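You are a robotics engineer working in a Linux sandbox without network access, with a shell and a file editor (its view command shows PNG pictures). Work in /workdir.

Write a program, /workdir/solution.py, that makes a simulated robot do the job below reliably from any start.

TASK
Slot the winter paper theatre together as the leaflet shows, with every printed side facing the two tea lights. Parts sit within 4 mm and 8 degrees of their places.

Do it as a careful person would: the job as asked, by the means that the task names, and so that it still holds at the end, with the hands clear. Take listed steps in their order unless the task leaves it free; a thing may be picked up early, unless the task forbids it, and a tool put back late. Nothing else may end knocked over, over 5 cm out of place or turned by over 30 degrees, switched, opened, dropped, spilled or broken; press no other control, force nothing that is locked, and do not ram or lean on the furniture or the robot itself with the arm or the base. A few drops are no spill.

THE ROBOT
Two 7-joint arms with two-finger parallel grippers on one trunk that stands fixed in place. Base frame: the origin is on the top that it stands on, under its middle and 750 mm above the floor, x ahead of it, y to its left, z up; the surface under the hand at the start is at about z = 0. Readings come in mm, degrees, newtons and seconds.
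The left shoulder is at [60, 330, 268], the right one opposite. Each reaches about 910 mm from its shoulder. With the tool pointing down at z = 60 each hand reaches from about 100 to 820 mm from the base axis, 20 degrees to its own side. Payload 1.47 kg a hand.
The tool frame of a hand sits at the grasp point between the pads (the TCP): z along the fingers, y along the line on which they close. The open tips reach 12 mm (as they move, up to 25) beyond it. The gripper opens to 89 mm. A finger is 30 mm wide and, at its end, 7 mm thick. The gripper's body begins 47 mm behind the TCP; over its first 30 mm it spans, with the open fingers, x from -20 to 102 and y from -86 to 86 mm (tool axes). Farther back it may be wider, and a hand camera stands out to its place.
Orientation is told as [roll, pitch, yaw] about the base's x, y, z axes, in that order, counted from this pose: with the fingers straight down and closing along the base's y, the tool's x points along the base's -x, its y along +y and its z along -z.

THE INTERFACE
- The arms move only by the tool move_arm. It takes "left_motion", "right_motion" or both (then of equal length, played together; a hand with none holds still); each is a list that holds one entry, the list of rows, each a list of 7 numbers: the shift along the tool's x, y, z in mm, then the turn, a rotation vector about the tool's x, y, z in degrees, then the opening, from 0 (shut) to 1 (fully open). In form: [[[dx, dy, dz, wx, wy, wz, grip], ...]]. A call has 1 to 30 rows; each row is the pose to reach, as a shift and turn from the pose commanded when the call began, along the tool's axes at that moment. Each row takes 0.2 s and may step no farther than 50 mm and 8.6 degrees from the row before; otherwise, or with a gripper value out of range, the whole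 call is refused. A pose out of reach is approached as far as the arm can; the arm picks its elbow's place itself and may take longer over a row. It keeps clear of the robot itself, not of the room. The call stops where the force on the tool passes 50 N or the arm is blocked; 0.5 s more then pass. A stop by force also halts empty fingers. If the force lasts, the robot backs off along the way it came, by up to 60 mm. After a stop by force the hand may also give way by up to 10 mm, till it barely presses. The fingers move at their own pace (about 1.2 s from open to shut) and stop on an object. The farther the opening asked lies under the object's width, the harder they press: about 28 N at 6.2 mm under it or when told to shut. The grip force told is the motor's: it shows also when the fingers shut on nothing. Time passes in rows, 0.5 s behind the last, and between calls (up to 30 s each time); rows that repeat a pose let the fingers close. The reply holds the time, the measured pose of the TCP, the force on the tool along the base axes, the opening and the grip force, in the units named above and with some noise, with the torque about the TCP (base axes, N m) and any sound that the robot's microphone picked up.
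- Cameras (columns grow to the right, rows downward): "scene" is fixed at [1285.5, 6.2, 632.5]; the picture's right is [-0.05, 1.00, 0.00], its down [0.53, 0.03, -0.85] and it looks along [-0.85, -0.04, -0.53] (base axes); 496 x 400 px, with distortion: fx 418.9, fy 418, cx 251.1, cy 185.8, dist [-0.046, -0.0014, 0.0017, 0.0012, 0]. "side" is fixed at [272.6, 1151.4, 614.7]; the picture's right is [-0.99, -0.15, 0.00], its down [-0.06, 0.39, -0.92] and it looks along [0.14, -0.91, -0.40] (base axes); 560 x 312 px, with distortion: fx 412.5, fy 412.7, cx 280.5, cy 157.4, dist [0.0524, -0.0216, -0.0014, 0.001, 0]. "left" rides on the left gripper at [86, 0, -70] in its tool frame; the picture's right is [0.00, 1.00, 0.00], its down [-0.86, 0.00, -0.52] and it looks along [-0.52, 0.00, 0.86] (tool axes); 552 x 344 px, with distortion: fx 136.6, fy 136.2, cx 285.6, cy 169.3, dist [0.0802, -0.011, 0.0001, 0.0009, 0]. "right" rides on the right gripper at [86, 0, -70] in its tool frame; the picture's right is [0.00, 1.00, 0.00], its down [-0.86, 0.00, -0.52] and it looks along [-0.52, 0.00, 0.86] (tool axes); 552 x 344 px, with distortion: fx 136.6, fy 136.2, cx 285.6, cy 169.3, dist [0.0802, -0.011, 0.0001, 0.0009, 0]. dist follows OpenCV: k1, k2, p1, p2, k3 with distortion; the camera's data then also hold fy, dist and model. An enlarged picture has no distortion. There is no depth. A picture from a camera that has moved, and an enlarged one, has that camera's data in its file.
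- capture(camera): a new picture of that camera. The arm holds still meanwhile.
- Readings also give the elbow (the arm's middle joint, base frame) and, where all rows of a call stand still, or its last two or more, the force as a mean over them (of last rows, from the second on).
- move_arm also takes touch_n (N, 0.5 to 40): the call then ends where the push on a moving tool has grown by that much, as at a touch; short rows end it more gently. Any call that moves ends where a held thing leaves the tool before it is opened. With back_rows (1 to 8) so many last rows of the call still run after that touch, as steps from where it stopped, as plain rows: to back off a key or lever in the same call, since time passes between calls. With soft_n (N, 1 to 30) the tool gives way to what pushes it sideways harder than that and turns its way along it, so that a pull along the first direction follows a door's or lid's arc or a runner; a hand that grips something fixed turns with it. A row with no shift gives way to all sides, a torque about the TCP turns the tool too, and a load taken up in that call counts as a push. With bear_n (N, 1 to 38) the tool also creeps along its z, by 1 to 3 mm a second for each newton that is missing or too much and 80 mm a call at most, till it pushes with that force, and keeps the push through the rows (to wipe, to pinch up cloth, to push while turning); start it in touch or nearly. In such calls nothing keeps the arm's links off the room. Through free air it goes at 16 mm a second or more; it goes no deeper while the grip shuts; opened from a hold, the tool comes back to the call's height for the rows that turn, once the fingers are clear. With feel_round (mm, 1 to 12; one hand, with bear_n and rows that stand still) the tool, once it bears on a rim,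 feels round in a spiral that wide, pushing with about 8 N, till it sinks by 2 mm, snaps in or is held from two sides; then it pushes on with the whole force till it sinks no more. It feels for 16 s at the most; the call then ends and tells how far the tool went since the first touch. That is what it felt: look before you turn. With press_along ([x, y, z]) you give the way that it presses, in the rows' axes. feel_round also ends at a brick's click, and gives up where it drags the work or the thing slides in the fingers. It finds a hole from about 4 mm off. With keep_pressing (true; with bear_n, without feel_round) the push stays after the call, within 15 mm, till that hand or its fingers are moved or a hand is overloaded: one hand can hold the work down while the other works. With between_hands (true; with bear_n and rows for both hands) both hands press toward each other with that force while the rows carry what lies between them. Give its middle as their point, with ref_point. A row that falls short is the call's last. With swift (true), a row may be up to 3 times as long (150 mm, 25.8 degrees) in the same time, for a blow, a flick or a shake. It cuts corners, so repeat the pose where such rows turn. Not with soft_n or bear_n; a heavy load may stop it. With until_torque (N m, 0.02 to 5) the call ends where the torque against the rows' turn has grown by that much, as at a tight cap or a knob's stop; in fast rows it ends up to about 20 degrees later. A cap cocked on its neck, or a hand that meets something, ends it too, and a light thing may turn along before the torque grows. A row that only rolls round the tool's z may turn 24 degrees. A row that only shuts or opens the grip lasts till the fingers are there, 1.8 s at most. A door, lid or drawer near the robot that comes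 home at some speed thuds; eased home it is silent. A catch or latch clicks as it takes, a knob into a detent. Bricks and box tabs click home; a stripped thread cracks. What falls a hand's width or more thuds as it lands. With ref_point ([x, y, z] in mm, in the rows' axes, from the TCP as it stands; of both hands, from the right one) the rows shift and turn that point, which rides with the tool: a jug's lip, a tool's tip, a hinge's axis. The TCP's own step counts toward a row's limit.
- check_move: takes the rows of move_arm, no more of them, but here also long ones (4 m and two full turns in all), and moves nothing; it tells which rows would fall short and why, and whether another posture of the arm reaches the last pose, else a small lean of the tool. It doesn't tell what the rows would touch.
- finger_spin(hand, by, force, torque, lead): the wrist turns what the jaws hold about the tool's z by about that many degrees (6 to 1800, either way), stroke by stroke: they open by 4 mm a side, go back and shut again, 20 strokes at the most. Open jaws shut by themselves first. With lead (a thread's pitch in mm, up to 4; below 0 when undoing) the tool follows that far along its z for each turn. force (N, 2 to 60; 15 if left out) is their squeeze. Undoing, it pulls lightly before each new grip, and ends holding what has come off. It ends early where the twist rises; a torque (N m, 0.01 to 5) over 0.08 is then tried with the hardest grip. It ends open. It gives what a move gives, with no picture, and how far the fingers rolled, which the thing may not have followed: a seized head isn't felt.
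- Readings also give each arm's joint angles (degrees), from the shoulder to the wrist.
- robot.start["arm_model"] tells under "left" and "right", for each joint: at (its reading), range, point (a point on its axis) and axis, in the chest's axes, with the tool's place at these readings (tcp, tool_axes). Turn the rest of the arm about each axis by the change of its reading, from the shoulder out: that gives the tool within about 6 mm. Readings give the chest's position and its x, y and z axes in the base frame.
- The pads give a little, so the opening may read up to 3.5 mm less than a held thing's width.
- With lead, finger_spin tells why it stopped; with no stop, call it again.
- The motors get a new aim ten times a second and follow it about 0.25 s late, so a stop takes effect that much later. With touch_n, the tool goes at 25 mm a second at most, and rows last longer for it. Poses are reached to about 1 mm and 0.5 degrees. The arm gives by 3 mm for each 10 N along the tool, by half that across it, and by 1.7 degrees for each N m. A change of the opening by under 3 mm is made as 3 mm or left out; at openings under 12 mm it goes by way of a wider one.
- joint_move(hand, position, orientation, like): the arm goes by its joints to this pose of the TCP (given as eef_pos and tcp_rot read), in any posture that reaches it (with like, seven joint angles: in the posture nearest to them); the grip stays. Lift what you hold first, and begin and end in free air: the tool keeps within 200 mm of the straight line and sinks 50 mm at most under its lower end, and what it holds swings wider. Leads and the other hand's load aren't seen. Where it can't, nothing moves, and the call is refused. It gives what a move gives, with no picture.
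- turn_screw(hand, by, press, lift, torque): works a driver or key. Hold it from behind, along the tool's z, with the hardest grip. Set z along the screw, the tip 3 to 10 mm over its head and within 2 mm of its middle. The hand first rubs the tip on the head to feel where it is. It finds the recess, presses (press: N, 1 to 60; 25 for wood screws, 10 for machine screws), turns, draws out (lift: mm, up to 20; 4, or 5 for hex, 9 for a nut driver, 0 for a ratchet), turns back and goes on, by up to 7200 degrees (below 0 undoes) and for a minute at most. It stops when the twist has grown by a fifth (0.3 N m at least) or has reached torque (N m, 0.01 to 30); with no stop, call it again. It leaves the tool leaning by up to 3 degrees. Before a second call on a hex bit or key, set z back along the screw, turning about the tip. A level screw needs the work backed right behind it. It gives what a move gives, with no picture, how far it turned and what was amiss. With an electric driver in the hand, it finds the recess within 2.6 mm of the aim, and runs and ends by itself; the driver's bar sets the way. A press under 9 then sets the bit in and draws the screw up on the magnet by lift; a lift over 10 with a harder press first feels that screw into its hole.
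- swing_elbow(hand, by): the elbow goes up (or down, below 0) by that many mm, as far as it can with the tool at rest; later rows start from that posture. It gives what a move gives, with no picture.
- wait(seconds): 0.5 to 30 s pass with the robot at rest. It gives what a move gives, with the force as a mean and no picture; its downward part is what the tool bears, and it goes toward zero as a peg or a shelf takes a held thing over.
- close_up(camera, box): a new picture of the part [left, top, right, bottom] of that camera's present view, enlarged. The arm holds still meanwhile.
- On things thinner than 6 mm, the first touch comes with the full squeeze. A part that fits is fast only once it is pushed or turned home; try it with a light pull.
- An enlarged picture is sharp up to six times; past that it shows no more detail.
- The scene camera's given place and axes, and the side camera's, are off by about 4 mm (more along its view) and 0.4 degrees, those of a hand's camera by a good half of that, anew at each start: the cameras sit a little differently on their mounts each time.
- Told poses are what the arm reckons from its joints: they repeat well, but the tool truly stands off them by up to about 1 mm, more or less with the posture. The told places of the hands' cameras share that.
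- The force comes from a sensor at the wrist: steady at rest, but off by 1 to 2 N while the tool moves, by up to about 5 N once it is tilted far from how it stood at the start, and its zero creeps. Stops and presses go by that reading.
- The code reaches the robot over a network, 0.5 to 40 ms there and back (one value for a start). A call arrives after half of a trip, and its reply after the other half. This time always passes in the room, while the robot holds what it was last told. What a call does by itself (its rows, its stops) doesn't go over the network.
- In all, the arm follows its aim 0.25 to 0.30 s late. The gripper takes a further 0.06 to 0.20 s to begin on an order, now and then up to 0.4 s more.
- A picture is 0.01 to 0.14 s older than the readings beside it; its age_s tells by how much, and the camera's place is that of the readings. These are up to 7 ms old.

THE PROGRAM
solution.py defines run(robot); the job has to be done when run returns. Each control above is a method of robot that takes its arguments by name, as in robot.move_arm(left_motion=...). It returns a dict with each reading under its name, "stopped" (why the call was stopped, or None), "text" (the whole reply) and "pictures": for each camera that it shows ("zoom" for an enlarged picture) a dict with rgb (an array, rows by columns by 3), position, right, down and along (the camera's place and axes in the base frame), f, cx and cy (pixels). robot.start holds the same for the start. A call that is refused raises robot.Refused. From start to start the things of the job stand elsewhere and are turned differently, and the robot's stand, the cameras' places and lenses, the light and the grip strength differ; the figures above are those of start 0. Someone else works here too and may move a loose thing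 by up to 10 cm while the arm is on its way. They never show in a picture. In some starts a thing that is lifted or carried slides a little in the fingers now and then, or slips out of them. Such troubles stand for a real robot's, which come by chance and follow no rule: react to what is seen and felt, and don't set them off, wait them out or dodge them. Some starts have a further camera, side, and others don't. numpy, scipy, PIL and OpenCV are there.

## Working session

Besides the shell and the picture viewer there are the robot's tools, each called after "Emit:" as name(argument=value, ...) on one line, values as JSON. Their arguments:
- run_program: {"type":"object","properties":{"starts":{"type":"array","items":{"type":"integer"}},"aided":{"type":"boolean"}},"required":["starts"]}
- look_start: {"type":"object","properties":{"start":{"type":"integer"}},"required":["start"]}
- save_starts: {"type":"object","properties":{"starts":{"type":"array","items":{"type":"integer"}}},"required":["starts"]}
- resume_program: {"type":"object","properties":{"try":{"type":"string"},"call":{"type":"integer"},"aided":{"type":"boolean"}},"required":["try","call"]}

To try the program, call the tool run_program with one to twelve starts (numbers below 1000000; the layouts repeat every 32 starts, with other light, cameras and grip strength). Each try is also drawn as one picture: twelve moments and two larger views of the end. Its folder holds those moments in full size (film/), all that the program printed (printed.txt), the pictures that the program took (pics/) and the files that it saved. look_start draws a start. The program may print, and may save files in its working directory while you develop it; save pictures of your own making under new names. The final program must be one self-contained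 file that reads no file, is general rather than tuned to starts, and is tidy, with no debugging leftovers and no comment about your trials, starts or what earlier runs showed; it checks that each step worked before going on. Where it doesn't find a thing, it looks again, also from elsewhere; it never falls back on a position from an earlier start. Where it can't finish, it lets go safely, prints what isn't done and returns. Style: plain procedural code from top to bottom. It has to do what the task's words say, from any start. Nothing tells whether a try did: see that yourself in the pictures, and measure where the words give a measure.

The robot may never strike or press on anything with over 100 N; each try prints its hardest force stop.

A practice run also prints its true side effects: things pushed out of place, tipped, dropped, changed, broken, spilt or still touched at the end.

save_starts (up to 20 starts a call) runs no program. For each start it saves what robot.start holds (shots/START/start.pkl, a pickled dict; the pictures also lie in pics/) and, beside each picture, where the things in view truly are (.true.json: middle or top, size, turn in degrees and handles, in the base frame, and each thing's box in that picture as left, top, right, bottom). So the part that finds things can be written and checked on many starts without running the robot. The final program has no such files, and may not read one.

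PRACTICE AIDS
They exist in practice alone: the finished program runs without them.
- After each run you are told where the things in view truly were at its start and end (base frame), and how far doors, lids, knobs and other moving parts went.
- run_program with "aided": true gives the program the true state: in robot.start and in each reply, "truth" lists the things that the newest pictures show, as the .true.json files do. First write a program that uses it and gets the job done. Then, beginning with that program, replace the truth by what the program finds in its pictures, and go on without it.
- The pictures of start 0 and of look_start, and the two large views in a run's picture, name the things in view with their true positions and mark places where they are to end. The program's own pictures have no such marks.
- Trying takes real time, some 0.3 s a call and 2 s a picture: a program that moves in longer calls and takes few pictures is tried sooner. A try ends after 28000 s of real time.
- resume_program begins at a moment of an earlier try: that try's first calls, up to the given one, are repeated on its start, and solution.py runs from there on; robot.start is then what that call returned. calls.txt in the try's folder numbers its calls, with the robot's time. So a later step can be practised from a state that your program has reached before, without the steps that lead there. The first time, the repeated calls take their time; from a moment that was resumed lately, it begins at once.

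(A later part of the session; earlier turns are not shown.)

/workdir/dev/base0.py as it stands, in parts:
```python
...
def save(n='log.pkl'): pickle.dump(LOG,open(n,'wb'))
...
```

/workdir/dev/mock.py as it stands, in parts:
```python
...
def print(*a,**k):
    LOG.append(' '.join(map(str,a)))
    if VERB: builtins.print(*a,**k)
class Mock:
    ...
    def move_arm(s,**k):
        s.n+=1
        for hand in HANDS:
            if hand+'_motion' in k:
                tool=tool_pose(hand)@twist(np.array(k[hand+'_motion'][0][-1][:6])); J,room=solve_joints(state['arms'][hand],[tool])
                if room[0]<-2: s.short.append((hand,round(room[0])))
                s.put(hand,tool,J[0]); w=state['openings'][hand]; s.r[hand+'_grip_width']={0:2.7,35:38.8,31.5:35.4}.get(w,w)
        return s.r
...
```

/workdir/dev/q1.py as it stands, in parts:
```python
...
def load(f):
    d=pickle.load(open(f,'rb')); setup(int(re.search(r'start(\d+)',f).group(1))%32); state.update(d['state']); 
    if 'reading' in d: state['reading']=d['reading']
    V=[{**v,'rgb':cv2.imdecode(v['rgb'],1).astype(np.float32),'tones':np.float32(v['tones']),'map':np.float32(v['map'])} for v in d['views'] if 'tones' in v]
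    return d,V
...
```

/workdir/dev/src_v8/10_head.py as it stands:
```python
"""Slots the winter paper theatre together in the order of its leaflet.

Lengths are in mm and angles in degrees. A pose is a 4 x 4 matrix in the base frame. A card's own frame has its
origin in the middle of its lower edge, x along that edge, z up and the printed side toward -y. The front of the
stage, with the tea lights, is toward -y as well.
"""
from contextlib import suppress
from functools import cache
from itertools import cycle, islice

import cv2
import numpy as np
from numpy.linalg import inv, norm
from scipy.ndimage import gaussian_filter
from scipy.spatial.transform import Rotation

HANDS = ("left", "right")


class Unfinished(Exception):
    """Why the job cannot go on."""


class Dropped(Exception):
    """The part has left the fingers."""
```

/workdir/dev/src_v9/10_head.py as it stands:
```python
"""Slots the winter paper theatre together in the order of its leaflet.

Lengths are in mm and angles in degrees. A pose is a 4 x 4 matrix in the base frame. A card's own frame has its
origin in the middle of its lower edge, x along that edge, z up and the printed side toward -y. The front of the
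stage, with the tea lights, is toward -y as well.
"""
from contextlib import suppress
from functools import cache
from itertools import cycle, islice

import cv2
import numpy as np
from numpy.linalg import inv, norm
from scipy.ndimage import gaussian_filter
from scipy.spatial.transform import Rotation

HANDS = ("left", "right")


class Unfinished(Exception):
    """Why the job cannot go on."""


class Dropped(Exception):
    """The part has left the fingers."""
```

```bash
cd /workdir && cat src/22_kit.py && sed -n 1,238p src/57_loose.py
```

```text
# ---------------------------------------------------------------- the kit

def cutout(rack, in_rack, on_stage, width, height, grip, sink=12, foot=20, jaws=(20, 0, 14)):
    """A card: where it stands in its rack (x, y, yaw) and on the stage (x, y, z, yaw), its size, how high over its
    lower edge the finger tips take it, how deep it sinks into its place, the width of its foot, and the jaws'
    opening to come over it, to hold it and to let go of it."""
    return {"rack": rack, "in_rack": pose(*in_rack[:2], 5, in_rack[2]), "on_stage": pose(*on_stage), "width": width,
            "height": height, "grip": grip, "sink": sink, "foot": foot, "jaws": jaws}


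def panel(in_rack, on_stage):
    return cutout("panel rack", (0, in_rack, 0), (0, on_stage, 6), 150, 112, 92, foot=150)


# All parts, in the order of the leaflet.
CARDS = {
    "cottage": cutout("figure rack", (-35, -23.5, 0), (22, 70, 6), 42, 64, 32),
    "deer": cutout("figure rack", (35, -23.5, 0), (-16, 40, 6), 42, 58, 26),
    "fox": cutout("figure rack", (0, -78.5, 0), (26, 10, 6), 44, 48, 24),
    "snowman": cutout("figure rack", (65, -78.5, 0), (-40, -20, 6), 24, 57, 28),
    "night sky": panel(80, 85),
    "hill": panel(-40, 55),
    "forest": panel(40, 25),
    "icicles": panel(-80, -5),
    "curtain": panel(0, -35),
    "first comb": cutout("panel rack", (154, 0, 90), (-64, 25, 102, 90), 140, 30, 18.5, 16, 140),
    "second comb": cutout("panel rack", (118, 0, 90), (64, 25, 102, 90), 140, 30, 18.5, 16, 140),
    "moon crest": cutout("figure rack", (0, 78.5, 0), (0, 85, 120), 146, 48, 11, foot=146),
    "star crest": cutout("figure rack", (0, 31.5, 0), (0, -35, 120), 146, 45, 13, foot=146),
    "sleigh": cutout("figure rack", (-65, -78.5, 0), (0, -70, 6), 42, 35, 18.8, jaws=(52, 35, 50)),
}
LIGHTS = {name: {"on_stage": pose(x, -70, 12), "height": 35, "grip": 7, "sink": 6, "jaws": (52, 31.5, 47)}
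          for name, x in (("first tea light", -62), ("second tea light", 62))}
PARTS = {**CARDS, **LIGHTS}
PANELS = ("night sky", "hill", "forest", "icicles", "curtain")
COMBS = ("first comb", "second comb")
CRESTS = ("moon crest", "star crest")
PLAY = 5  # how far a panel's top can lean either way in its slot


# ---------------------------------------------------------------- finding a card that lies or hangs anyhow

SURE = 0.2  # the least support at which a card counts as seen
SEARCHES = ((0, 130), (60, 200), (30, 320))  # from which side a search begins, and how far it reaches


@cache
def depth_map(name):
    """How deep each point of the card's plane lies inside its outline, in steps of 0.25 mm from (-110, -35)."""
    mask = np.zeros((720, 880), np.uint8)
    cv2.fillPoly(mask, [np.int32((corners + [110, 35]) * 32) for corners in SHAPES[name]], 1, shift=3)
    return (cv2.distanceTransform(mask, cv2.DIST_L2, 5) - cv2.distanceTransform(1 - mask, cv2.DIST_L2, 5)) / 4


def depth_inside(name, points):
    """How deep the points, in the card's frame, lie inside its outline; below 0 outside it."""
    columns, rows = np.moveaxis(np.clip(np.rint((points[..., ::2] + [110, 35]) * 4), 0, [879, 719]).astype(int), -1, 0)
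    return depth_map(name)[rows, columns]


def card_edges(name, width, count):
    """Samples of the card's outline that have `width` mm of free space beside them: each with its point, its
    direction, and a point up to that far inside."""
    edges = np.concatenate([outline(np.insert(np.r_[corners, corners[:1]], 1, 0, 1), BRIGHTER, 1, (0, -1, 0))
                            for corners in SHAPES[name]])
    edges = edges[depth_inside(name, edges[:, 0] + width * edges[:, 1]) < -0.6 * width]
    edges = edges[np.linspace(0, len(edges) - 1, count).astype(int)]
    inward = edges[:, None, 0] - np.linspace(0.2, 1, 5)[:, None] * width * edges[:, None, 1]
    return np.float32([edges[:, 0], edges[:, 2], inward[range(count), depth_inside(name, inward).argmax(1)]])


def scenery(without):
    """All that is known to be there: each thing's name, a box round it, and for a card its pose."""
    leaflet, *pole = fixed_boxes()
    found = [(name, each, None) for name, each in grounds() + [("paper", leaflet)] + [("robot", each) for each in pole]]
    for hand in HANDS:
        boxes = hand_boxes(tool_pose(hand), grip_width(hand))
        found += [("robot", each, None) for each in boxes[:3] + boxes[4:]]
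    for name in sorted(state["parts"].keys() - {without}):
        frame = part_pose(name)
        found += [(name, each, frame if name in CARDS else None) for each in part_boxes(name, frame)]
    return found


def render(view, things):
    """For each pixel, how far along the view the nearest of the things is, and its number."""
    height, width = view["rgb"].shape[:2]
    rows, columns = np.mgrid[0.5:height:2, 0.5:width:2]
    rays = np.dstack([columns - view["cx"], rows - view["cy"], np.full(rows.shape, view["f"])]) / view["f"]
    rays, eye = rays @ view["pose"][:3, :3].T, view["pose"][:3, 3]
    distances, numbers = np.full(rows.shape, 3000.0), np.full(rows.shape, -1)
    for number, (name, each, frame) in enumerate(things):
        start, ways = (eye - each[:3, 3]) @ each[:3, :3], np.moveaxis(rays @ each[:3, :3], 2, 0) + 1e-9
        middles, halves = -start[:, None, None] / ways, each[3, :3, None, None] / np.abs(ways)
        enter, leave = (middles - halves).max(0), (middles + halves).min(0)
        hit = (enter < leave) & (enter > 0) & (enter < distances)
        if frame is not None:
            passing = eye + np.linspace(enter[hit], leave[hit], 7)[..., None] * rays[hit]
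            hit[hit] = (depth_inside(name, at(inv(frame), passing)) > 0).any(0)
        distances[hit], numbers[hit] = enter[hit], number
    return [each.repeat(2, 0).repeat(2, 1)[:height, :width] for each in (distances, numbers)]


def likelihood(tones, name):
    """How likely the thing of that name is to show in these tones."""
    total = 0.02
    for *mean, colour, brightness in PAINTS[name]:
        spreads = np.float32([colour, colour, brightness])
        squares = (((tones - np.float32(mean)) / spreads) ** 2).sum(-1)
        total = total + (1 + squares / 6) ** -4.5 / (15 * spreads.prod() * len(PAINTS[name]))
    return total


def sighting(view, name):
    """The view with a map of two layers: how much each pixel looks like that card rather than like what should be
    there otherwise, and how far away that is."""
    things = scenery(name)
    distances, numbers = render(view, things)
    names, tones = np.array([thing[0] for thing in things] + ["paper"])[numbers], tones_of(view)
    whites = [(tones - PAINTS[ground][0][:3])[::5, ::5][names[::5, ::5] == ground]
              for ground in ("table", "tray", "stage", "wood", "paper")]
    tones -= commonest(np.concatenate(whites + [tones[-1, :1]]))
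    expected = 0.2 + sum(cv2.GaussianBlur(np.float32(names == each), (0, 0), 1.5) * likelihood(tones, each)
                         for each in np.unique(names))
    own = likelihood(tones, name)
    return {**view, "tones": tones, "map": np.float32(np.dstack([own / (own + expected), distances]))}


def held_sighting(view, name, margin):
    """The same for a held card, before any background: how much each pixel looks like what shows where the card
    should be, rather than like what shows more than `margin` mm from there."""
    frame, tones = part_pose(name), tones_of(view)
    distances, _ = render(view, scenery(name))
    inside = render(view, [(name, each, frame) for each in part_boxes(name, frame)])[0] < distances
    pixels = margin * view["f"] / at(inv(view["pose"]), middle_of(name))[2]
    outside = cv2.distanceTransform(np.uint8(~inside), cv2.DIST_L2, 5) > pixels
    bins = (120, 120, 60)
    cells = np.ravel_multi_index(np.int32((tones + [1.2, 1.2, 0]) * [50, 50, 10]).transpose(2, 0, 1), bins, "clip")
    shares = [np.bincount(cells[mask], minlength=np.prod(bins)) / (mask.sum() + 1) for mask in (inside, outside)]
    own, rest = (gaussian_filter(share.reshape(bins), 1.2).ravel()[cells] for share in shares)
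    return {**view, "tones": tones, "map": np.float32(np.dstack([own / (own + rest + 1e-6), distances]))}


def blurred(sightings, spot, width):
    """The sightings with their likeness blurred over about `width` mm at the spot."""
    found = []
    for each in sightings:
        sigma = max(0.3, width * each["f"] / at(inv(each["pose"]), spot)[2])
        values = cv2.GaussianBlur(each["map"][..., 0], (0, 0), sigma)
        found.append({**each, "map": np.dstack([values, each["map"][..., 1]])})
    return found


def likeness(view, points):
    """How much the points look like the card, and whether they lie in front of all that is known."""
    values, distances = np.moveaxis(sample(view, view["map"], points), -1, 0)
    return values, points @ np.float32(view["pose"][:3, 2]) < distances + view["pose"][:3, 3] @ view["pose"][:3, 2] + 2


def facing(view, frames):
    """The cosine at which the view sees the fronts of cards at these poses; below 0 for their backs."""
    ways = frames[:, :3, 3] + 20 * frames[:, :3, 2] - view["pose"][:3, 3]
    return (ways * frames[:, :3, 1]).sum(1) / norm(ways, axis=1)


def match(sightings, frames, edges, width):
    """For each pose of the card, how much more its inside looks like it than what lies just past its silhouette."""
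    turns, shifts = np.float32(frames[:, :3, :3]), np.float32(frames[:, None, :3, 3])
    points, alongs, inside = edges
    total = 0
    for view in sightings:
        rays = points - (np.float32(view["pose"][:3, 3]) - shifts) @ turns
        outward = np.cross(rays, alongs) * np.sign(rays[..., 1:2]) / norm(rays, axis=2, keepdims=True)
        lengths = norm(outward, axis=2, keepdims=True)
        outside = points + outward * (width / lengths)
        outside[..., 1] += 1.5 * np.sign(outward[..., 1])
        inner, open_to_view = likeness(view, inside @ turns.swapaxes(1, 2) + shifts)
        outer, _ = likeness(view, outside @ turns.swapaxes(1, 2) + shifts)
        total += (lengths[..., 0] * open_to_view * (inner * (1.3 - outer) - 0.3 - 0.3 * outer)).mean(1)
    return total / len(sightings)


def print_match(sightings, name, frames):
    """For each pose of the card, how well its print shows where it should; below 0 where it is missing."""
    if name not in PRINTS:
        return np.zeros(len(frames))
    spots, sign, step = PRINTS[name]
    points = np.array([at(frame, np.insert(np.r_[spots, spots + step, spots - step], 1, -1.5, 1)) for frame in frames])
    total = 0
    for view in sightings:
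        spot, *beside = np.split(sign * sample(view, view["tones"], points)[..., 2], 3, 1)
        shows = np.clip((spot - np.maximum(*beside)) / 0.12, 0, 1)
        open_to_view = likeness(view, points)[1][:, :len(spots)]
        total += np.maximum(facing(view, frames), 0) * (open_to_view * (shows - 0.4)).mean(1)
    return total / len(sightings)


def climb(sightings, name, frames, sizes, keep, free=np.eye(6)):
    """Lets each pose of the card creep toward a better match, in steps of these sizes; the best `keep` of them with
    their scores. The matrix `free` keeps of each step what may change."""
    random, radius = np.random.default_rng(0), CARDS[name]["width"] / 3 + CARDS[name]["height"] / 3
    spot = at(frames[0], [0, 0, CARDS[name]["height"] / 2])
    for size in sizes:
        width = 0.6 + 0.6 * size
        edges = card_edges(name, width, 60 if size > 1.5 else 150)
        count = 3000 // len(frames) + 5
        steps = random.normal(size=(len(frames) * count, 6))
        steps = size * random.uniform(0.2, 1, (len(steps), 1)) * steps @ free
        steps[::count] = 0
        moves = np.tile(np.eye(4), (len(steps), 1, 1))
        moves[:, :3, :3] = Rotation.from_rotvec(steps[:, 3:] / radius).as_matrix()
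        pivots = random.choice(edges[2], len(steps))
        moves[:, :3, 3] = steps[:, :3] * 0.6 + pivots - (moves[:, :3, :3] @ pivots[..., None])[..., 0]
        tried = frames.repeat(count, 0) @ moves
        scores = match(blurred(sightings, spot, 0.3 * size), tried, edges, width).reshape(len(frames), count)
        frames, scores = tried.reshape(-1, count, 4, 4)[range(len(frames)), scores.argmax(1)], scores.max(1)
    order = np.argsort(-scores)[:keep]
    return frames[order], scores[order]


def flipped(name, frames):
    """These poses of the card, and the same turned over in each of three ways."""
    middle = pose(z=CARDS[name]["height"] / 2)
    return np.concatenate([frames @ middle @ turn @ inv(middle)
                           for turn in (np.eye(4), pose(yaw=180), pose(pitch=180), pose(roll=180))])


def first_guesses(sightings, name, spot, reach):
    """Poses of the card, mostly lying or standing, that pass through places which look like it in all views."""
    random, count = np.random.default_rng(0), 9000
    places = grid(span(reach, 5), span(reach, 5), np.arange(2, 150, 5)).reshape(-1, 30, 3) + [*spot[:2], 0]
    seen, total = 0, 0
    for sharp, wide in zip(blurred(sightings, spot, 2.5), blurred(sightings, spot, 30)):
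        values, open_to_view = likeness(sharp, np.float32(places))
        seen += open_to_view
        total += open_to_view * np.log(np.maximum(values - 0.7 * likeness(wide, np.float32(places))[0], 0.02) / 0.1)
    weights = (np.exp(total) * (seen >= 2)).ravel() ** 0.5
    anchors = random.choice(places.reshape(-1, 3), count, p=weights / weights.sum())
    angles = random.uniform(-180, 180, (count, 3))
    angles[::3, 1] = random.choice([-90, 90], count // 3) + random.normal(0, 8, count // 3)
    angles[1::3, 1] = random.choice([-90, 90], count // 3) + random.normal(0, 30, count // 3)
    angles[2::6, 0] = 0
    frames = np.tile(np.eye(4), (count, 1, 1))
    frames[:, :3, :3] = Rotation.from_euler("yxz", angles, degrees=True).as_matrix()
    anchored = random.choice(card_edges(name, 8, 60)[2], count)
    frames[:, :3, 3] = anchors - (frames[:, :3, :3] @ anchored[..., None])[..., 0]
    scores = match(blurred(sightings, spot, 3), frames, card_edges(name, 9, 40), 9)
    return frames[np.argsort(-scores)[:400]]


def support_for(sightings, name, frame):
    """How well the sightings bear out the card at that pose: near 0 or below where they do not."""
    return match(sightings, frame[None], card_edges(name, 2.5, 150), 2.5)[0]


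def find_card(sightings, name, spot, reach, likely):
    """The pose that fits the card best: within `reach` of the spot, or near one of the likely poses."""
    frames, _ = climb(sightings, name, first_guesses(sightings, name, spot, reach), (12, 9, 9), 100)
    frames, _ = climb(sightings, name, frames, (9, 6, 6, 4), 16)
    frames, _ = climb(sightings, name, flipped(name, frames), (6, 4, 4, 2.5, 2.5), 8)
    best = refit(sightings, name, np.r_[flipped(name, frames), likely], 2.5)
    return refit(sightings, name, flipped(name, best[None]), 1)


def refit(sightings, name, frames, size, free=np.eye(6)):
    """The pose that fits the card best within some `size` mm of one of the frames; in doubt, it faces as before."""
    frames, _ = climb(sightings, name, np.array(frames), np.geomspace(size, 1, 6), 10, free)
    frames, scores = climb(sightings, name, frames, (1, 0.7, 0.5, 0.3), 10, free)
    as_before = frames[:, :3, 1] @ part_pose(name)[:3, 1]
    return frames[(scores + 0.3 * print_match(sightings, name, frames) + 0.012 * as_before).argmax()]


def surroundings(name):
    """Points round the card, for a picture that shows all of it."""
    half, height = CARDS[name]["width"] / 2 + 30, CARDS[name]["height"]
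    return at(part_pose(name), grid([-half, half], [-30, 30], [-30, height + 30]))
```

```bash
cd /workdir && mkdir -p v && python - <<'E'
from PIL import Image, ImageDraw
import glob,re
def mont(run,nums,out):
    W=Image.new('RGB',(1600,800))
    for i,n in enumerate(nums):
        im=Image.open(f'runs/{run}/pics/{n:03d}_zoom.png').convert('RGB'); s=min(533/im.width,400/im.height)
        W.paste(im.resize((int(im.width*s),int(im.height*s)),Image.LANCZOS),(i%3*533,i//3*400)); ImageDraw.Draw(W).text((i%3*533+4,i//3*400+4),str(n),fill=(255,255,0))
    W.save(out)
mont('052_start310',[281,283,291,293,300,301],'v/a310.png')
E
awk '{print $1,$2,$4}' runs/052_start304/calls.txt | sed -n 250,400p | tr '\n' ';'; cat runs/052_start310/pics/293_zoom.json; ls -la --time-style=full-iso /tmp/bash_jobs.*/ | tail -12
```

```text
250 443.7 close_up;251 449.4 move_arm;252 449.5 close_up;253 451.2 move_arm;254 453.6 move_arm;255 459.0 move_arm;256 460.9 move_arm;257 463.7 move_arm;258 465.4 move_arm;259 467.4 move_arm;260 467.4 close_up;261 467.6 close_up;262 470.5 move_arm;263 472.2 joint_move;264 473.5 wait;265 473.5 close_up;266 478.8 move_arm;267 478.8 close_up;268 480.6 move_arm;269 482.5 move_arm;270 484.3 move_arm;271 485.8 move_arm;272 487.8 move_arm;273 489.7 joint_move;274 491.0 wait;275 491.0 close_up;276 496.7 move_arm;277 496.7 close_up;278 498.6 move_arm;279 503.3 move_arm;280 504.8 move_arm;281 507.6 move_arm;282 509.3 move_arm;283 511.3 move_arm;284 511.3 close_up;285 511.5 close_up;286 514.3 move_arm;287 516.7 joint_move;288 518.0 wait;289 518.0 close_up;290 524.1 move_arm;291 524.1 close_up;292 525.8 move_arm;293 528.0 move_arm;294 529.7 move_arm;295 531.3 move_arm;296 533.2 move_arm;297 535.5 joint_move;298 536.9 wait;299 536.9 close_up;300 543.2 move_arm;301 543.2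 close_up;302 545.1 move_arm;303 547.3 move_arm;304 552.7 move_arm;305 554.0 move_arm;306 556.8 move_arm;307 558.3 move_arm;308 560.3 move_arm;309 560.3 close_up;310 560.5 close_up;311 562.6 move_arm;312 564.7 joint_move;313 566.1 wait;314 566.1 close_up;315 569.0 move_arm;316 569.0 close_up;317 570.7 move_arm;318 572.2 move_arm;319 574.0 move_arm;320 575.5 move_arm;321 576.9 move_arm;322 578.2 joint_move;323 579.5 wait;324 579.5 close_up;325 582.0 move_arm;326 582.0 close_up;327 583.9 move_arm;328 585.9 move_arm;329 591.3 move_arm;330 596.6 move_arm;331 602.0 move_arm;332 607.4 move_arm;333 612.7 move_arm;334 618.1 move_arm;335 623.4 move_arm;336 628.8 move_arm;337 634.1 move_arm;338 639.5 move_arm;339 644.8 move_arm;340 650.2 move_arm;341 651.7 move_arm;342 653.1 move_arm;343 654.5 move_arm;344 660.7 joint_move;345 662.0 wait;346 666.5 joint_move;347 667.8 wait;348 667.9 close_up;349 675.1 joint_move;350 676.5 wait;351 680.0 joint_move;352 681.3 wait;353 681.3 close_up;354 683.8 move_arm;355 683.8 close_up;356 685.5 move_arm;357 687.2 move_arm;358 692.6 move_arm;359 697.9 move_arm;360 703.3 move_arm;361 708.6 move_arm;362 714.0 move_arm;363 719.3 move_arm;364 724.7 move_arm;365 730.0 move_arm;366 735.4 move_arm;367 740.7 move_arm;368 746.1 move_arm;369 751.5 move_arm;370 753.0 move_arm;371 754.4 move_arm;372 755.5 move_arm;373 762.2 joint_move;374 763.5 wait;375 768.0 joint_move;376 769.3 wait;377 769.3 close_up;378 776.5 joint_move;379 777.9 wait;380 781.2 joint_move;381 782.6 wait;382 782.6 close_up;383 785.0 move_arm;384 785.1 close_up;385 786.9 move_arm;386 788.7 move_arm;387 794.0 move_arm;388 799.4 move_arm;389 804.8 move_arm;390 810.1 move_arm;391 815.5 move_arm;392 820.8 move_arm;393 826.2 move_arm;394 831.5 move_arm;395 836.9 move_arm;396 842.2 move_arm;397 847.6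 move_arm;398 853.0 move_arm;399 854.5 move_arm;400 855.9 move_arm;total 12
drwx------ 3 agent agent 4096 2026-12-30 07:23:55.044712229 +0000 .
drwxrwxrwt 5 root  root  4096 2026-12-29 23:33:05.541251230 +0000 ..
drwx------ 2 agent agent 4096 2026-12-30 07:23:55.048622868 +0000 2d092838d17bTraceback (most recent call last):
  File "<stdin>", line 9, in <module>
  File "<stdin>", line 6, in mont
    fp = builtins.open(filename, "rb")
FileNotFoundError: [Errno 2] No such file or directory: 'runs/052_start310/pics/281_zoom.png'
cat: runs/052_start310/pics/293_zoom.json: No such file or directory
```

View /workdir/v/a310.png

```text
The path /workdir/v/a310.png does not exist. Please provide a valid path.
```

```bash
cd /workdir && for r in 310 304; do ls runs/052_start$r/pics | grep png | sed 's/_zoom.png//' | sort -n | awk '$1>200 && $1<420' | tr '\n' ' '; echo; done; cat src/25_look.py | sed -n 1,76p
```

```text
207 208 216 218 227 229 238 239 243 246 255 258 265 266 271 273 282 284 291 292 297 299 309 311 320 321 325 327 336 338 345 346 350 353 364 366 376 377 381 383 395 397 
209 211 218 219 223 225 234 236 245 246 251 253 263 265 274 275 279 281 290 292 301 302 306 308 317 319 326 327 332 334 342 344 353 354 358 360 369 371 395 401 403 

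LEAFLET_LEAN = pose(z=4, roll=-30)

# The wooden plates of the racks, in which the cards stand: middle (x, y) and half sizes.
PLATES = {"figure rack": [(0, 0, 85, 95)], "panel rack": [(0, 0, 83, 100), (136, 0, 30, 80)]}
# The trays that carry them: middle (x, y) and half sizes.
TRAYS = {"figure rack": (20, -44, 135, 155), "panel rack": (42, 18, 135, 155)}

# Colours as log(red / green), log(blue / green) and log(green), each less that of the table top: mean and spread.
COLOURS = {
    "white": ((0.0, 0.01, 0.1), (0.035, 0.045, 0.22)),
    "blue": ((-0.1, 0.13, -0.05), (0.045, 0.06, 0.25)),
    "lilac": ((0.01, 0.12, 0.0), (0.035, 0.045, 0.2)),
    "wood": ((0.13, -0.26, -0.12), (0.06, 0.11, 0.25)),
    "flame": ((0.05, -0.27, 0.0), (0.04, 0.1, 0.2)),
    "navy": ((-0.2, 0.55, -1.3), (0.2, 0.25, 0.6)),
}

# Where each thing shows a colour, in its own frame: (colour, weight, points). A weight below 0 forbids the colour.
MARKS = {
    "stage": [
        ("blue", 0.6, grid(span(84, 28), span(90, 30), [18])),
        ("blue", -0.6, np.r_[grid([-116, 116], span(90, 30), [0]), grid(span(90, 30), [-121, 121], [0])])],
    "figure rack": [
        ("wood", 0.5, grid(span(76, 38), [-87, -50, 5, 55, 88], [13])),
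        ("lilac", 0.3, np.r_[grid([-100, 100, 130], span(90, 45), [5]), grid(span(90, 45), [-110, -175], [5])]),
        ("white", 0.2, np.r_[grid([-135, 165], span(90, 45) - 40, [0]), grid(span(90, 45), [-212, 128], [0])])],
    "panel rack": [
        ("wood", 0.4, np.r_[grid([-79, 79], [-94, -60, -20, 20, 60, 94], [13]), grid([136], span(70, 20), [13])]),
        ("lilac", 0.4, np.r_[grid(span(110, 37) + 45, [-118, 122, 155], [5]), grid([95], span(90, 45), [5])]),
        ("white", 0.2, np.r_[grid([-108, 198], span(120, 40) + 20, [0]), grid(span(90, 45) + 45, [-150, 190], [0])])],
    "leaflet": [
        ("white", 0.7, at(LEAFLET_LEAN, np.r_[grid(span(200, 100), [0], [28, 50, 115, 140, 200, 235]),
                                              grid([-150, -50, 50, 150], [0], [5, 172]),
                                              grid([100, 150, 195], [0], [290])])),
        ("white", -0.7, at(LEAFLET_LEAN, grid([-162, -138, -62, -38, 38, 62, 138, 162], [0],
                                              [35, 55, 120, 140, 207, 225])))],
    "tea light": [("flame", 0.5, ring(1.5, 25, 4)), ("white", 1.0, ring(12, 19, 12))],
}
NIGHT_SKY_MARK = ("navy", 0.25, grid(span(60, 20), [80], [92, 108]))

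# The tones in which each thing shows, lit or in shade: mean, and the spreads of the colour and of the brightness.
WHITE, DARK, WAX = (0, 0.04, 0.05, 0.025, 0.22), (0.02, 0.11, -1.4, 0.05, 0.45), (0, 0, 0.1, 0.02, 0.18)
PAINTS = {
    "table": [(0, 0, 0, 0.015, 0.07), (0.005, -0.01, -0.25, 0.02, 0.25)],
    "stage": [(-0.09, 0.15, -0.17, 0.02, 0.2), DARK],
    "tray": [(0.02, 0.145, -0.17, 0.02, 0.2)],
    "wood": [(0.14, -0.24, -0.2, 0.045, 0.22), (0.2, -0.3, -1.0, 0.1, 0.5)],
    "paper": [(0, 0, 0.1, 0.02, 0.15), WHITE, (0, 0, -0.7, 0.3, 0.6)],
    "robot": [WHITE, (0, 0.04, -1.3, 0.08, 0.7)],
    "cottage": [(0.1, -0.56, -0.15, 0.08, 0.3), (0.29, -0.8, -0.85, 0.08, 0.3), WHITE],
    "deer": [(0.42, -0.35, -0.8, 0.07, 0.3), (0.47, -0.37, -1.45, 0.07, 0.3)],
    "fox": [(0.5, -0.6, -0.5, 0.09, 0.3), (0.75, -0.58, -1.55, 0.11, 0.4)],
    "snowman": [WHITE, DARK],
    "night sky": [(-0.16, 0.53, -1.3, 0.1, 0.35)],
    "hill": [(-0.19, 0.17, -0.15, 0.035, 0.3), (-0.25, 0.19, -1.0, 0.06, 0.35)],
    "forest": [(-0.43, -0.28, -0.6, 0.09, 0.4), (-0.4, -0.22, -1.6, 0.1, 0.4)],
    "icicles": [WHITE],
    "curtain": [(0.83, 0, -1.05, 0.12, 0.35), (1.05, -0.03, -1.6, 0.13, 0.35)],
    "moon crest": [(0.01, 0.05, -0.2, 0.022, 0.28), (0.02, -0.12, 0.05, 0.04, 0.22)],
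    "star crest": [(0.16, -0.66, -0.2, 0.08, 0.3), (0.32, -0.8, -1.0, 0.08, 0.3)],
    "sleigh": [(-0.75, 0.04, -0.45, 0.17, 0.3), (-0.55, -0.07, -1.3, 0.14, 0.3)],
    **dict.fromkeys(COMBS, [DARK]),
    **dict.fromkeys(LIGHTS, [WAX, WAX, (0.05, 0, -0.45, 0.03, 0.2), (0.05, -0.3, 0.05, 0.05, 0.2)]),
}

# Where the outline hardly tells the front from the back, the print does: its spots (x, z), whether they are brighter
# (1) or darker (-1) than the card, and a step (x, z) that leads from a spot to plain card on either side.
PRINTS = {
    "cottage": (grid([-6.5], [16, 22, 28]), -1, (7, 0)),
    "snowman": (grid([-2, 0, 2], [34.3]), -1, (0, 3.5)),
    "night sky": (polygon(4.4, 57.7, 57, 62.7, 43.3, 55.7, 14.9, 81.6, 33.5, 47.5, -3, 55, -25.8, 74.8), 1, (0, 4.5)),
    "forest": (grid([-54, 54], [31.5, 49.5, 67.5]), 1, (0, 4)),
    "curtain": (grid(span(60, 30), [15.3, 100.5]), 1, (0, 3)),
    "star crest": (grid([-48, -36, -24, -12, 12, 24, 36, 48], [8.8]), -1, (0, 4)),
}
```

```bash
cd /workdir && cat > dev/pm.py <<'E'
from PIL import Image, ImageDraw
import glob,re,sys
def picmap(run):
    calls=[int(l.split()[0]) for l in open(f'runs/{run}/calls.txt') if l.split()[3] in('close_up','capture')]
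    fs=sorted([f for f in glob.glob(f'runs/{run}/pics/*.png') if '/000_' not in f],key=lambda f:int(re.findall(r'/(\d+)_',f)[-1]))
    return dict(zip(calls,fs))
def mont(run,nums,out):
    M=picmap(run); W=Image.new('RGB',(1600,400*((len(nums)+2)//3)))
    for i,n in enumerate(nums):
        im=Image.open(M[n]).convert('RGB'); s=min(533/im.width,400/im.height)
        W.paste(im.resize((int(im.width*s),int(im.height*s)),Image.LANCZOS),(i%3*533,i//3*400)); ImageDraw.Draw(W).text((i%3*533+4,i//3*400+4),str(n)+' '+M[n][-13:],fill=(255,255,0))
    W.save(out)
if __name__=='__main__': mont(sys.argv[1],[int(a) for a in sys.argv[3:]],sys.argv[2])
E
python dev/pm.py 052_start310 v/a310.png 281 283 291 293 300 301; python dev/pm.py 052_start304 v/a304.png 289 291 299 301 309 310
```

```text
(no output)
```

View /workdir/v/a310.png

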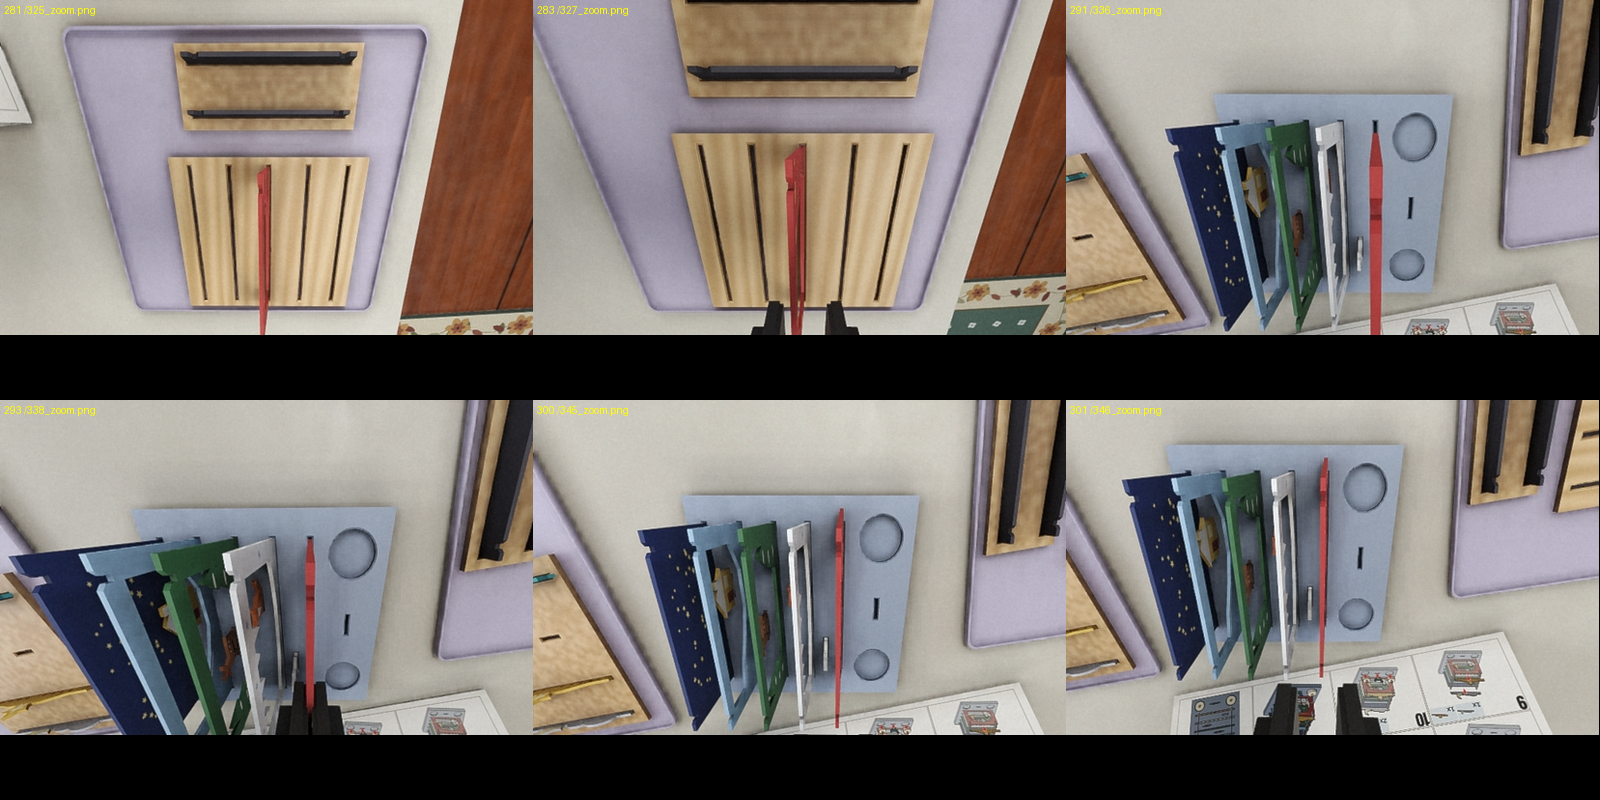

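View /workdir/v/a304.png

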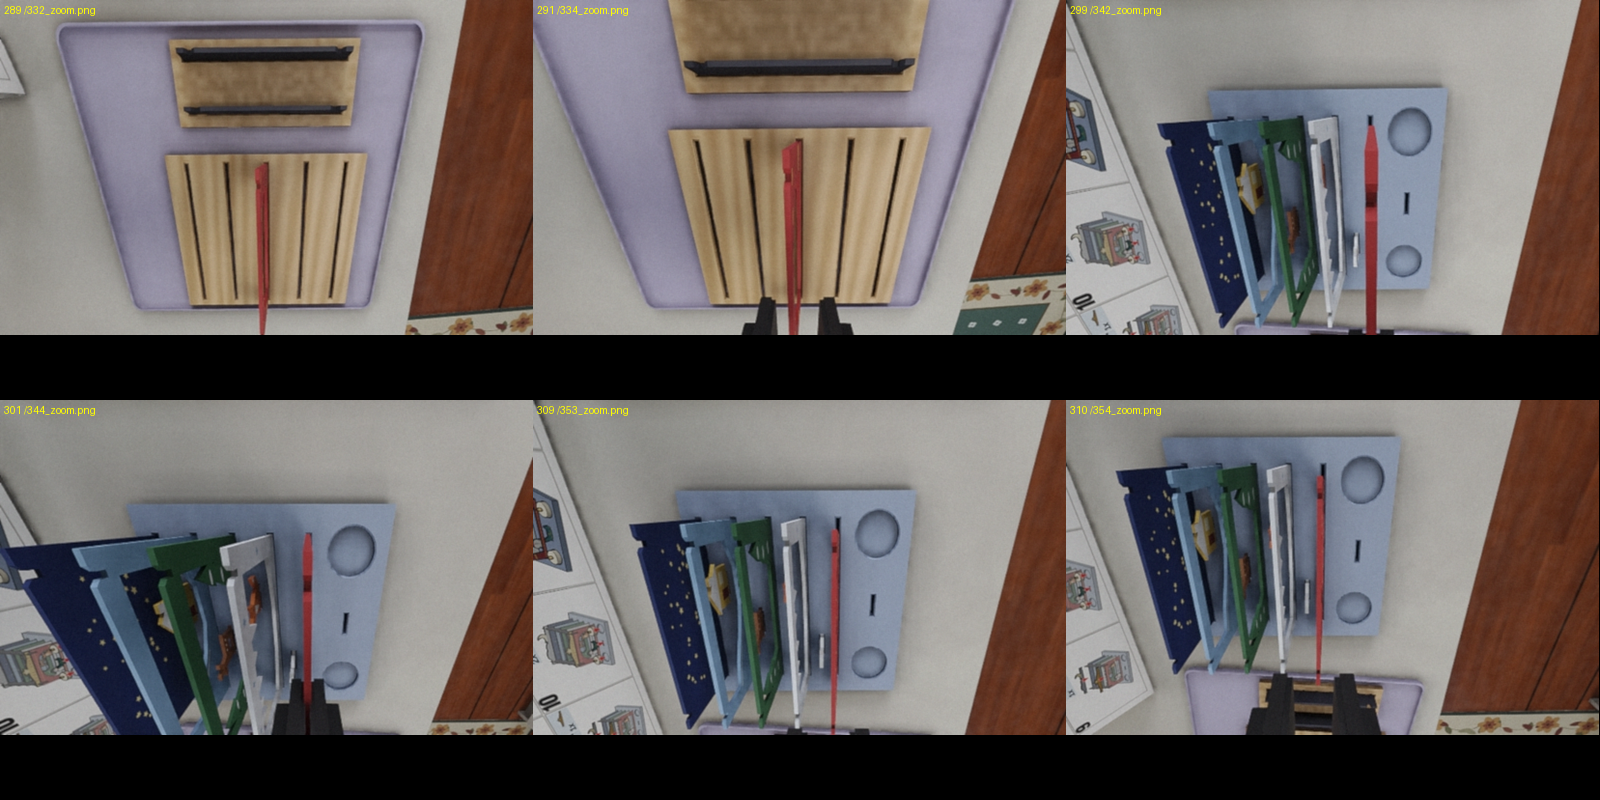

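```bash
cd /workdir && cat > dev/u1.py <<'E'
import sys,json,glob,numpy as np,cv2
sys.path.insert(0,'dev')
from pm import picmap
# the held curtain as the hand camera sees it, in camera-fixed angles
tiles=[]
for s in range(300,312):
    run=f'052_start{s}'; M=picmap(run); got=[]
    for n,f in M.items():
        j=json.load(open(f[:-3]+'json')); 
        if j['position'][0]>1100: continue
        im=cv2.imread(f).astype(float); F=j['f']
        A=np.array([[F/330,0,j['cx']-30*F/330],[0,F/330,j['cy']-200*F/330]])
        t=cv2.warpAffine(im,A,(60,420),flags=cv2.WARP_INVERSE_MAP|cv2.INTER_LINEAR)
        red=(t[...,2]>1.7*t[...,1])&(t[...,2]>70)
        if red[:,20:40].sum()>1700 and len(got)<2: got.append((n,t))
        if len(got)==2: break
    for n,t in got:
        t=t.astype(np.uint8).copy(); cv2.putText(t,str(s),(2,12),0,.45,(0,255,255)); cv2.putText(t,str(n),(2,26),0,.45,(0,255,255)); tiles.append(t)
cv2.imwrite('v/u1.png',np.hstack(tiles))
E
timeout 100 python dev/u1.py; grep -h "lowered" runs/05[01]_*/log.txt | awk '{for(i=1;i<=NF;i++) if($i=="short") print int($(i+1)*2+100.5)/2-50}' | sort -n | uniq -c | tr '\n' ';'; grep -n "curtain" src/23_shapes.py | cut -c1-200; sed -n '/"curtain"/,/comb/p' src/23_shapes.py | head -12
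```

```text
      5 -5;      6 -4.5;      1 -4;      1 -3;      3 -2.5;      3 -2;      1 -1.5;      4 -1;     22 -0.5;     83 0;     86 0.5;     20 1;      8 1.5;      4 2;      6 2.5;      2 3;      2 4;      3 4.5;      2 5;      2 5.5;      1 9;      1 13;      3 16.5;     12 17;     16 17.5;      5 18;      1 19.5;      1 20.5;      2 21;36:    "curtain": [PANEL, mirrored(55, 20.5, 59, 48, 55, 70, 42, 88, 22, 95, 1, 97)[::-1]],
65:    "curtain": [(-65.7, 48, 0, 18.6), (65.7, 48, 0, 18.6), (0, 103.7, 90, 16.6)]
    "curtain": [PANEL, mirrored(55, 20.5, 59, 48, 55, 70, 42, 88, 22, 95, 1, 97)[::-1]],
    "first comb": [COMB],
    "curtain": [(-65.7, 48, 0, 18.6), (65.7, 48, 0, 18.6), (0, 103.7, 90, 16.6)]
               + [(x, 10.2, 90, 20.5) for x in (-34, 0, 34)],
    **dict.fromkeys(COMBS, [(x, 15, 90, 30) for x in (-60, -45, -15, 15, 45, 60)]),
    "moon crest": [(-72, 7, 90, 14), (67, 7, 90, 14), (-34, 13, 90, 26), (-4, 11, 90, 22)],
    "star crest": [(x, 7, 90, 14) for x in (-65, 65)] + [(x, 11, 90, 22) for x in (-33, 33)] + [(0, 22.5, 90, 45)],
    "sleigh": [AT_TAB, (1, 25, 10, 40), (-6, 17.5, 90, 35)],
}
```

View /workdir/v/u1.png

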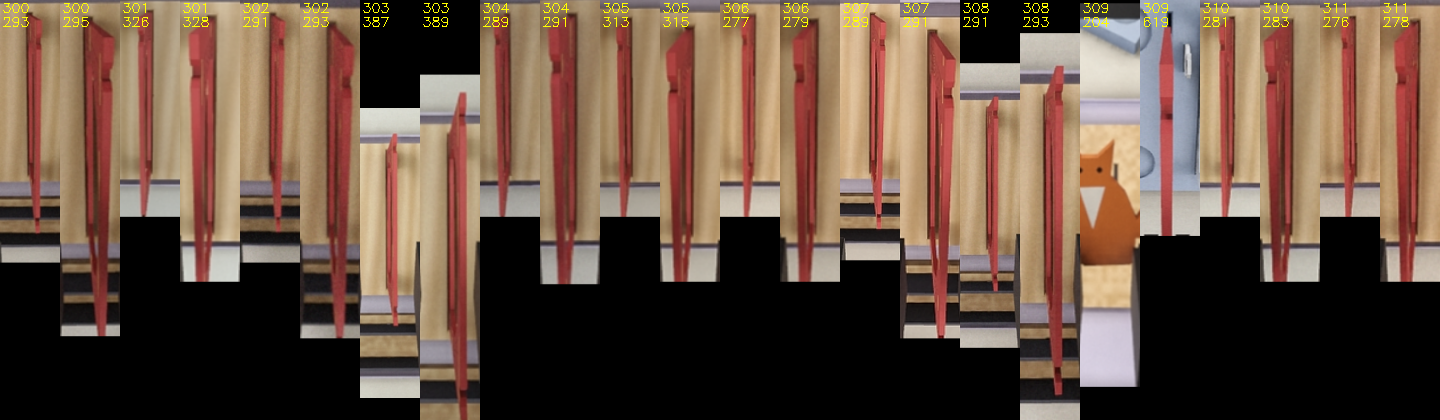

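```bash
cd /workdir && cat > dev/u1.py <<'E'
import sys,json,glob,numpy as np,cv2
sys.path.insert(0,'dev')
from pm import picmap
tiles=[]
for s,n0 in ((300,295),(301,328),(302,293),(304,291),(305,315),(306,279),(307,291),(310,283),(311,278)):
    M=picmap(f'052_start{s}')
    for n in [k for k in M if k>n0][:2]:
        f=M[n]; j=json.load(open(f[:-3]+'json')); im=cv2.imread(f); F=j['f']
        A=np.array([[F/400,0,j['cx']-40*F/400],[0,F/400,j['cy']-260*F/400]])
        t=cv2.warpAffine(im,A,(80,420),flags=cv2.WARP_INVERSE_MAP|cv2.INTER_LINEAR)
        cv2.putText(t,str(s),(2,12),0,.45,(0,255,255)); cv2.putText(t,str(n),(2,26),0,.45,(0,255,255)); tiles.append(t)
cv2.imwrite('v/u1.png',np.hstack(tiles))
E
timeout 100 python dev/u1.py
```

```text
(no output)
```

View /workdir/v/u1.png

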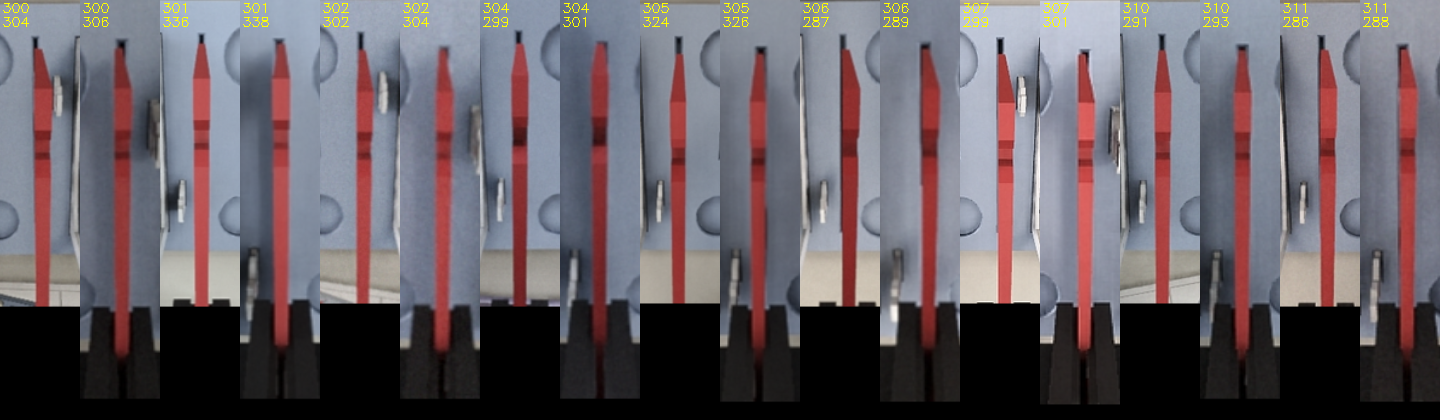

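```bash
cd /workdir && cp solution.py dev/solution_v9_final.py && cat src/10_head.py src/20_geom.py > /tmp/base.py && sed -n '/"night sky"/,/"curtain"/p' src/23_shapes.py | head -14 && cat > solution.py <<'E'
import numpy as np
from scipy.spatial.transform import Rotation
def run(robot):
    r = robot.start
    hand = min(("left", "right"), key=lambda h: r[h + "_grip_width"])
    def show(tag, r):
        p = robot.close_up(camera="scene", box=[150, 120, 350, 300])
        print(tag, r[hand + "_eef_pos"], r[hand + "_tcp_rot"], r[hand + "_wrist_force"], r[hand + "_grip_width"], r[hand + "_finger_force"], r.get("stopped"),
              [(t["name"][:7], t["centre"], t["tilt"]) for t in p["truth"] if "curtain" in t["name"] or "stage" in t["name"]])
    show("lowered", r)
    R = Rotation.from_euler("xyz", r[hand + "_tcp_rot"], degrees=True).as_matrix() @ np.diag([-1., 1, -1])
    g = (r[hand + "_grip_width"] + 11 + 1.6) / 92.8
    def go(v, step):
        v = R.T @ np.array(v, float); n = int(np.ceil(max(np.linalg.norm(v) / step, 1)))
        return robot.move_arm(**{hand + "_motion": [[[*(v * min(i / n, 1)).tolist(), 0, 0, 0, g] for i in range(1, n + 2)]]})
    show("opened", robot.move_arm(**{hand + "_motion": [[[0, 0, 0, 0, 0, 0, g]] * 3]}))
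    a = np.radians(-13.5)
    show("nudged", go(9.5 * np.array([-np.sin(a), np.cos(a), 0]), 1))
    show("lift16", go([0, 0, 16], 4))
    show("lift", go([0, 0, 126], 25))
E
```

```text
    "night sky": [PANEL],
    "hill": [PANEL, polygon(-62, 98, 62, 98, 62, 47, 40, 29, 9, 27, -15, 37, -40, 53, -62, 61)],
    "forest": [PANEL, polygon(-62, 98, 62, 98, 62, 67, 56, 82, 47, 60, 51, 60, 43.5, 42, 48, 42, 40.5, 25, -38, 25,
                              -46, 44, -41, 44, -49.5, 65, -45.5, 65, -55, 90, -62, 72)],
    "icicles": [PANEL, polygon(-62, 98, -43, 98, -38, 82, -33, 98, -29, 98, -24, 88, -19, 98, -13, 98, -8, 86, -3, 98,
                               9, 98, 14, 90, 19, 98, 25, 98, 30, 84, 35, 98, 62, 98, 62, 34, 48, 28, 24, 22, -22, 22.5,
                               -62, 33)],
    "curtain": [PANEL, mirrored(55, 20.5, 59, 48, 55, 70, 42, 88, 22, 95, 1, 97)[::-1]],
    "night sky": [(side * x, z, -side * angle, 12)
                  for side in (-1, 1) for x, z, angle in ((75.6, 120.1, 20), (78.1, 119.7, 30))],
    "hill": AT_BARS[:1] + AT_BARS[3:5] + AT_TOP + [(24, 14.4, 90, 28.8)],
    "forest": AT_TOP + [(x, 12.5, 90, 25) for x in (-16, 18)],
    "icicles": AT_BARS + [(0, 11.2, 90, 22.4)],
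    "curtain": [(-65.7, 48, 0, 18.6), (65.7, 48, 0, 18.6), (0, 103.7, 90, 16.6)]
```

Emit:
resume_program(try="052_start310", call=295, aided=true)

```text
start 310: the program ran to its end; ended at 544 s after 9 calls; force stops 0; side effects: none; picture: runs/053_start310/film.png
truly, at the start (base frame, mm): theatre stage middle [481.0, -126.0, 9.0], turned -13.0 degrees; curtain panel middle [552.0, -472.0, 61.0], turned 86.0 degrees; icicle panel middle [635.0, -478.0, 61.0], turned 86.0 degrees; forest panel middle [515.0, -469.0, 61.0], turned 86.0 degrees; hill panel middle [595.0, -475.0, 61.0], turned 86.0 degrees; night sky panel middle [475.0, -466.0, 61.0], turned 86.0 degrees; card cottage middle [512.0, 146.0, 37.0], turned 88.0 degrees; card deer middle [514.0, 214.0, 34.0], turned 88.0 degrees; card fox middle [568.0, 183.0, 29.0], turned 88.0 degrees; card snowman middle [570.0, 244.0, 34.0], turned 88.0 degrees; card sleigh middle [566.0, 115.0, 23.0], turned 88.0 degrees; notched comb middle [564.0, -355.0, 20.0], turned 176.0 degrees; battery tea light middle [610.0, 177.0, 23.0], turned -154.0 degrees; notched comb middle [566.0, -318.0, 20.0], turned 176.0 degrees; battery tea light middle [588.0, 303.0, 23.0], turned -15.0 degrees; star crest middle [458.0, 183.0, 28.0], turned 88.0 degrees
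truly, at the end (base frame, mm): theatre stage middle [480.0, -124.0, 9.0], turned -13.0 degrees; curtain panel middle [473.0, -156.0, 62.0], turned -13.0 degrees; icicle panel middle [479.0, -127.0, 62.0], turned -13.0 degrees; forest panel middle [487.0, -98.0, 62.0], turned -13.0 degrees; hill panel middle [494.0, -69.0, 62.0], turned -13.0 degrees; night sky panel middle [500.0, -39.0, 62.0], turned -13.0 degrees; card cottage middle [518.0, -61.0, 38.0], turned -14.0 degrees; card deer middle [472.0, -82.0, 35.0], turned -14.0 degrees; card fox middle [511.0, -122.0, 30.0], turned -14.0 degrees; card snowman middle [436.0, -134.0, 35.0], turned -14.0 degrees; card sleigh middle [566.0, 115.0, 23.0], turned 88.0 degrees; notched comb middle [564.0, -355.0, 20.0], turned 176.0 degrees; battery tea light middle [610.0, 177.0, 23.0], turned -154.0 degrees; notched comb middle [566.0, -318.0, 20.0], turned 176.0 degrees; battery tea light middle [589.0, 303.0, 23.0], turned -15.0 degrees; star crest middle [459.0, 183.0, 28.0], turned 88.0 degrees
lowered [473.0, -156.7, 123.7] [0.1, 0.0, 166.8] [-0.1, -0.4, 0.6] 2.9 24.8 stopped in row 20 (right hand): the force on the tool changed by as much as was asked; the commanded pose now lies on the row's line, as far along as the tool got [('theatre', [480.0, -125.0, 9.0], 0), ('curtain', [472.0, -158.0, 62.0], 1)]
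opened [473.0, -156.7, 123.7] [0.1, 0.0, 166.8] [-0.2, -0.2, 0.1] 14.7 0.1 None [('theatre', [480.0, -125.0, 9.0], 0), ('curtain', [472.0, -157.0, 62.0], 1)]
nudged [474.2, -147.5, 123.5] [0.1, -0.1, 166.8] [-1.0, -0.5, 0.1] 15.4 0.8 None [('theatre', [480.0, -125.0, 9.0], 0), ('curtain', [472.0, -156.0, 62.0], 3)]
lift16 [475.5, -147.5, 139.8] [0.0, 0.0, 166.8] [-0.8, 0.0, 0.1] 14.7 0.0 None [('theatre', [480.0, -124.0, 9.0], 0), ('curtain', [473.0, -156.0, 62.0], 3)]
lift [475.2, -147.6, 266.1] [0.0, 0.0, 166.8] [-0.5, 0.0, -0.2] 14.7 0.0 None [('theatre', [480.0, -124.0, 9.0], 0), ('curtain', [473.0, -156.0, 62.0], 3)]
```

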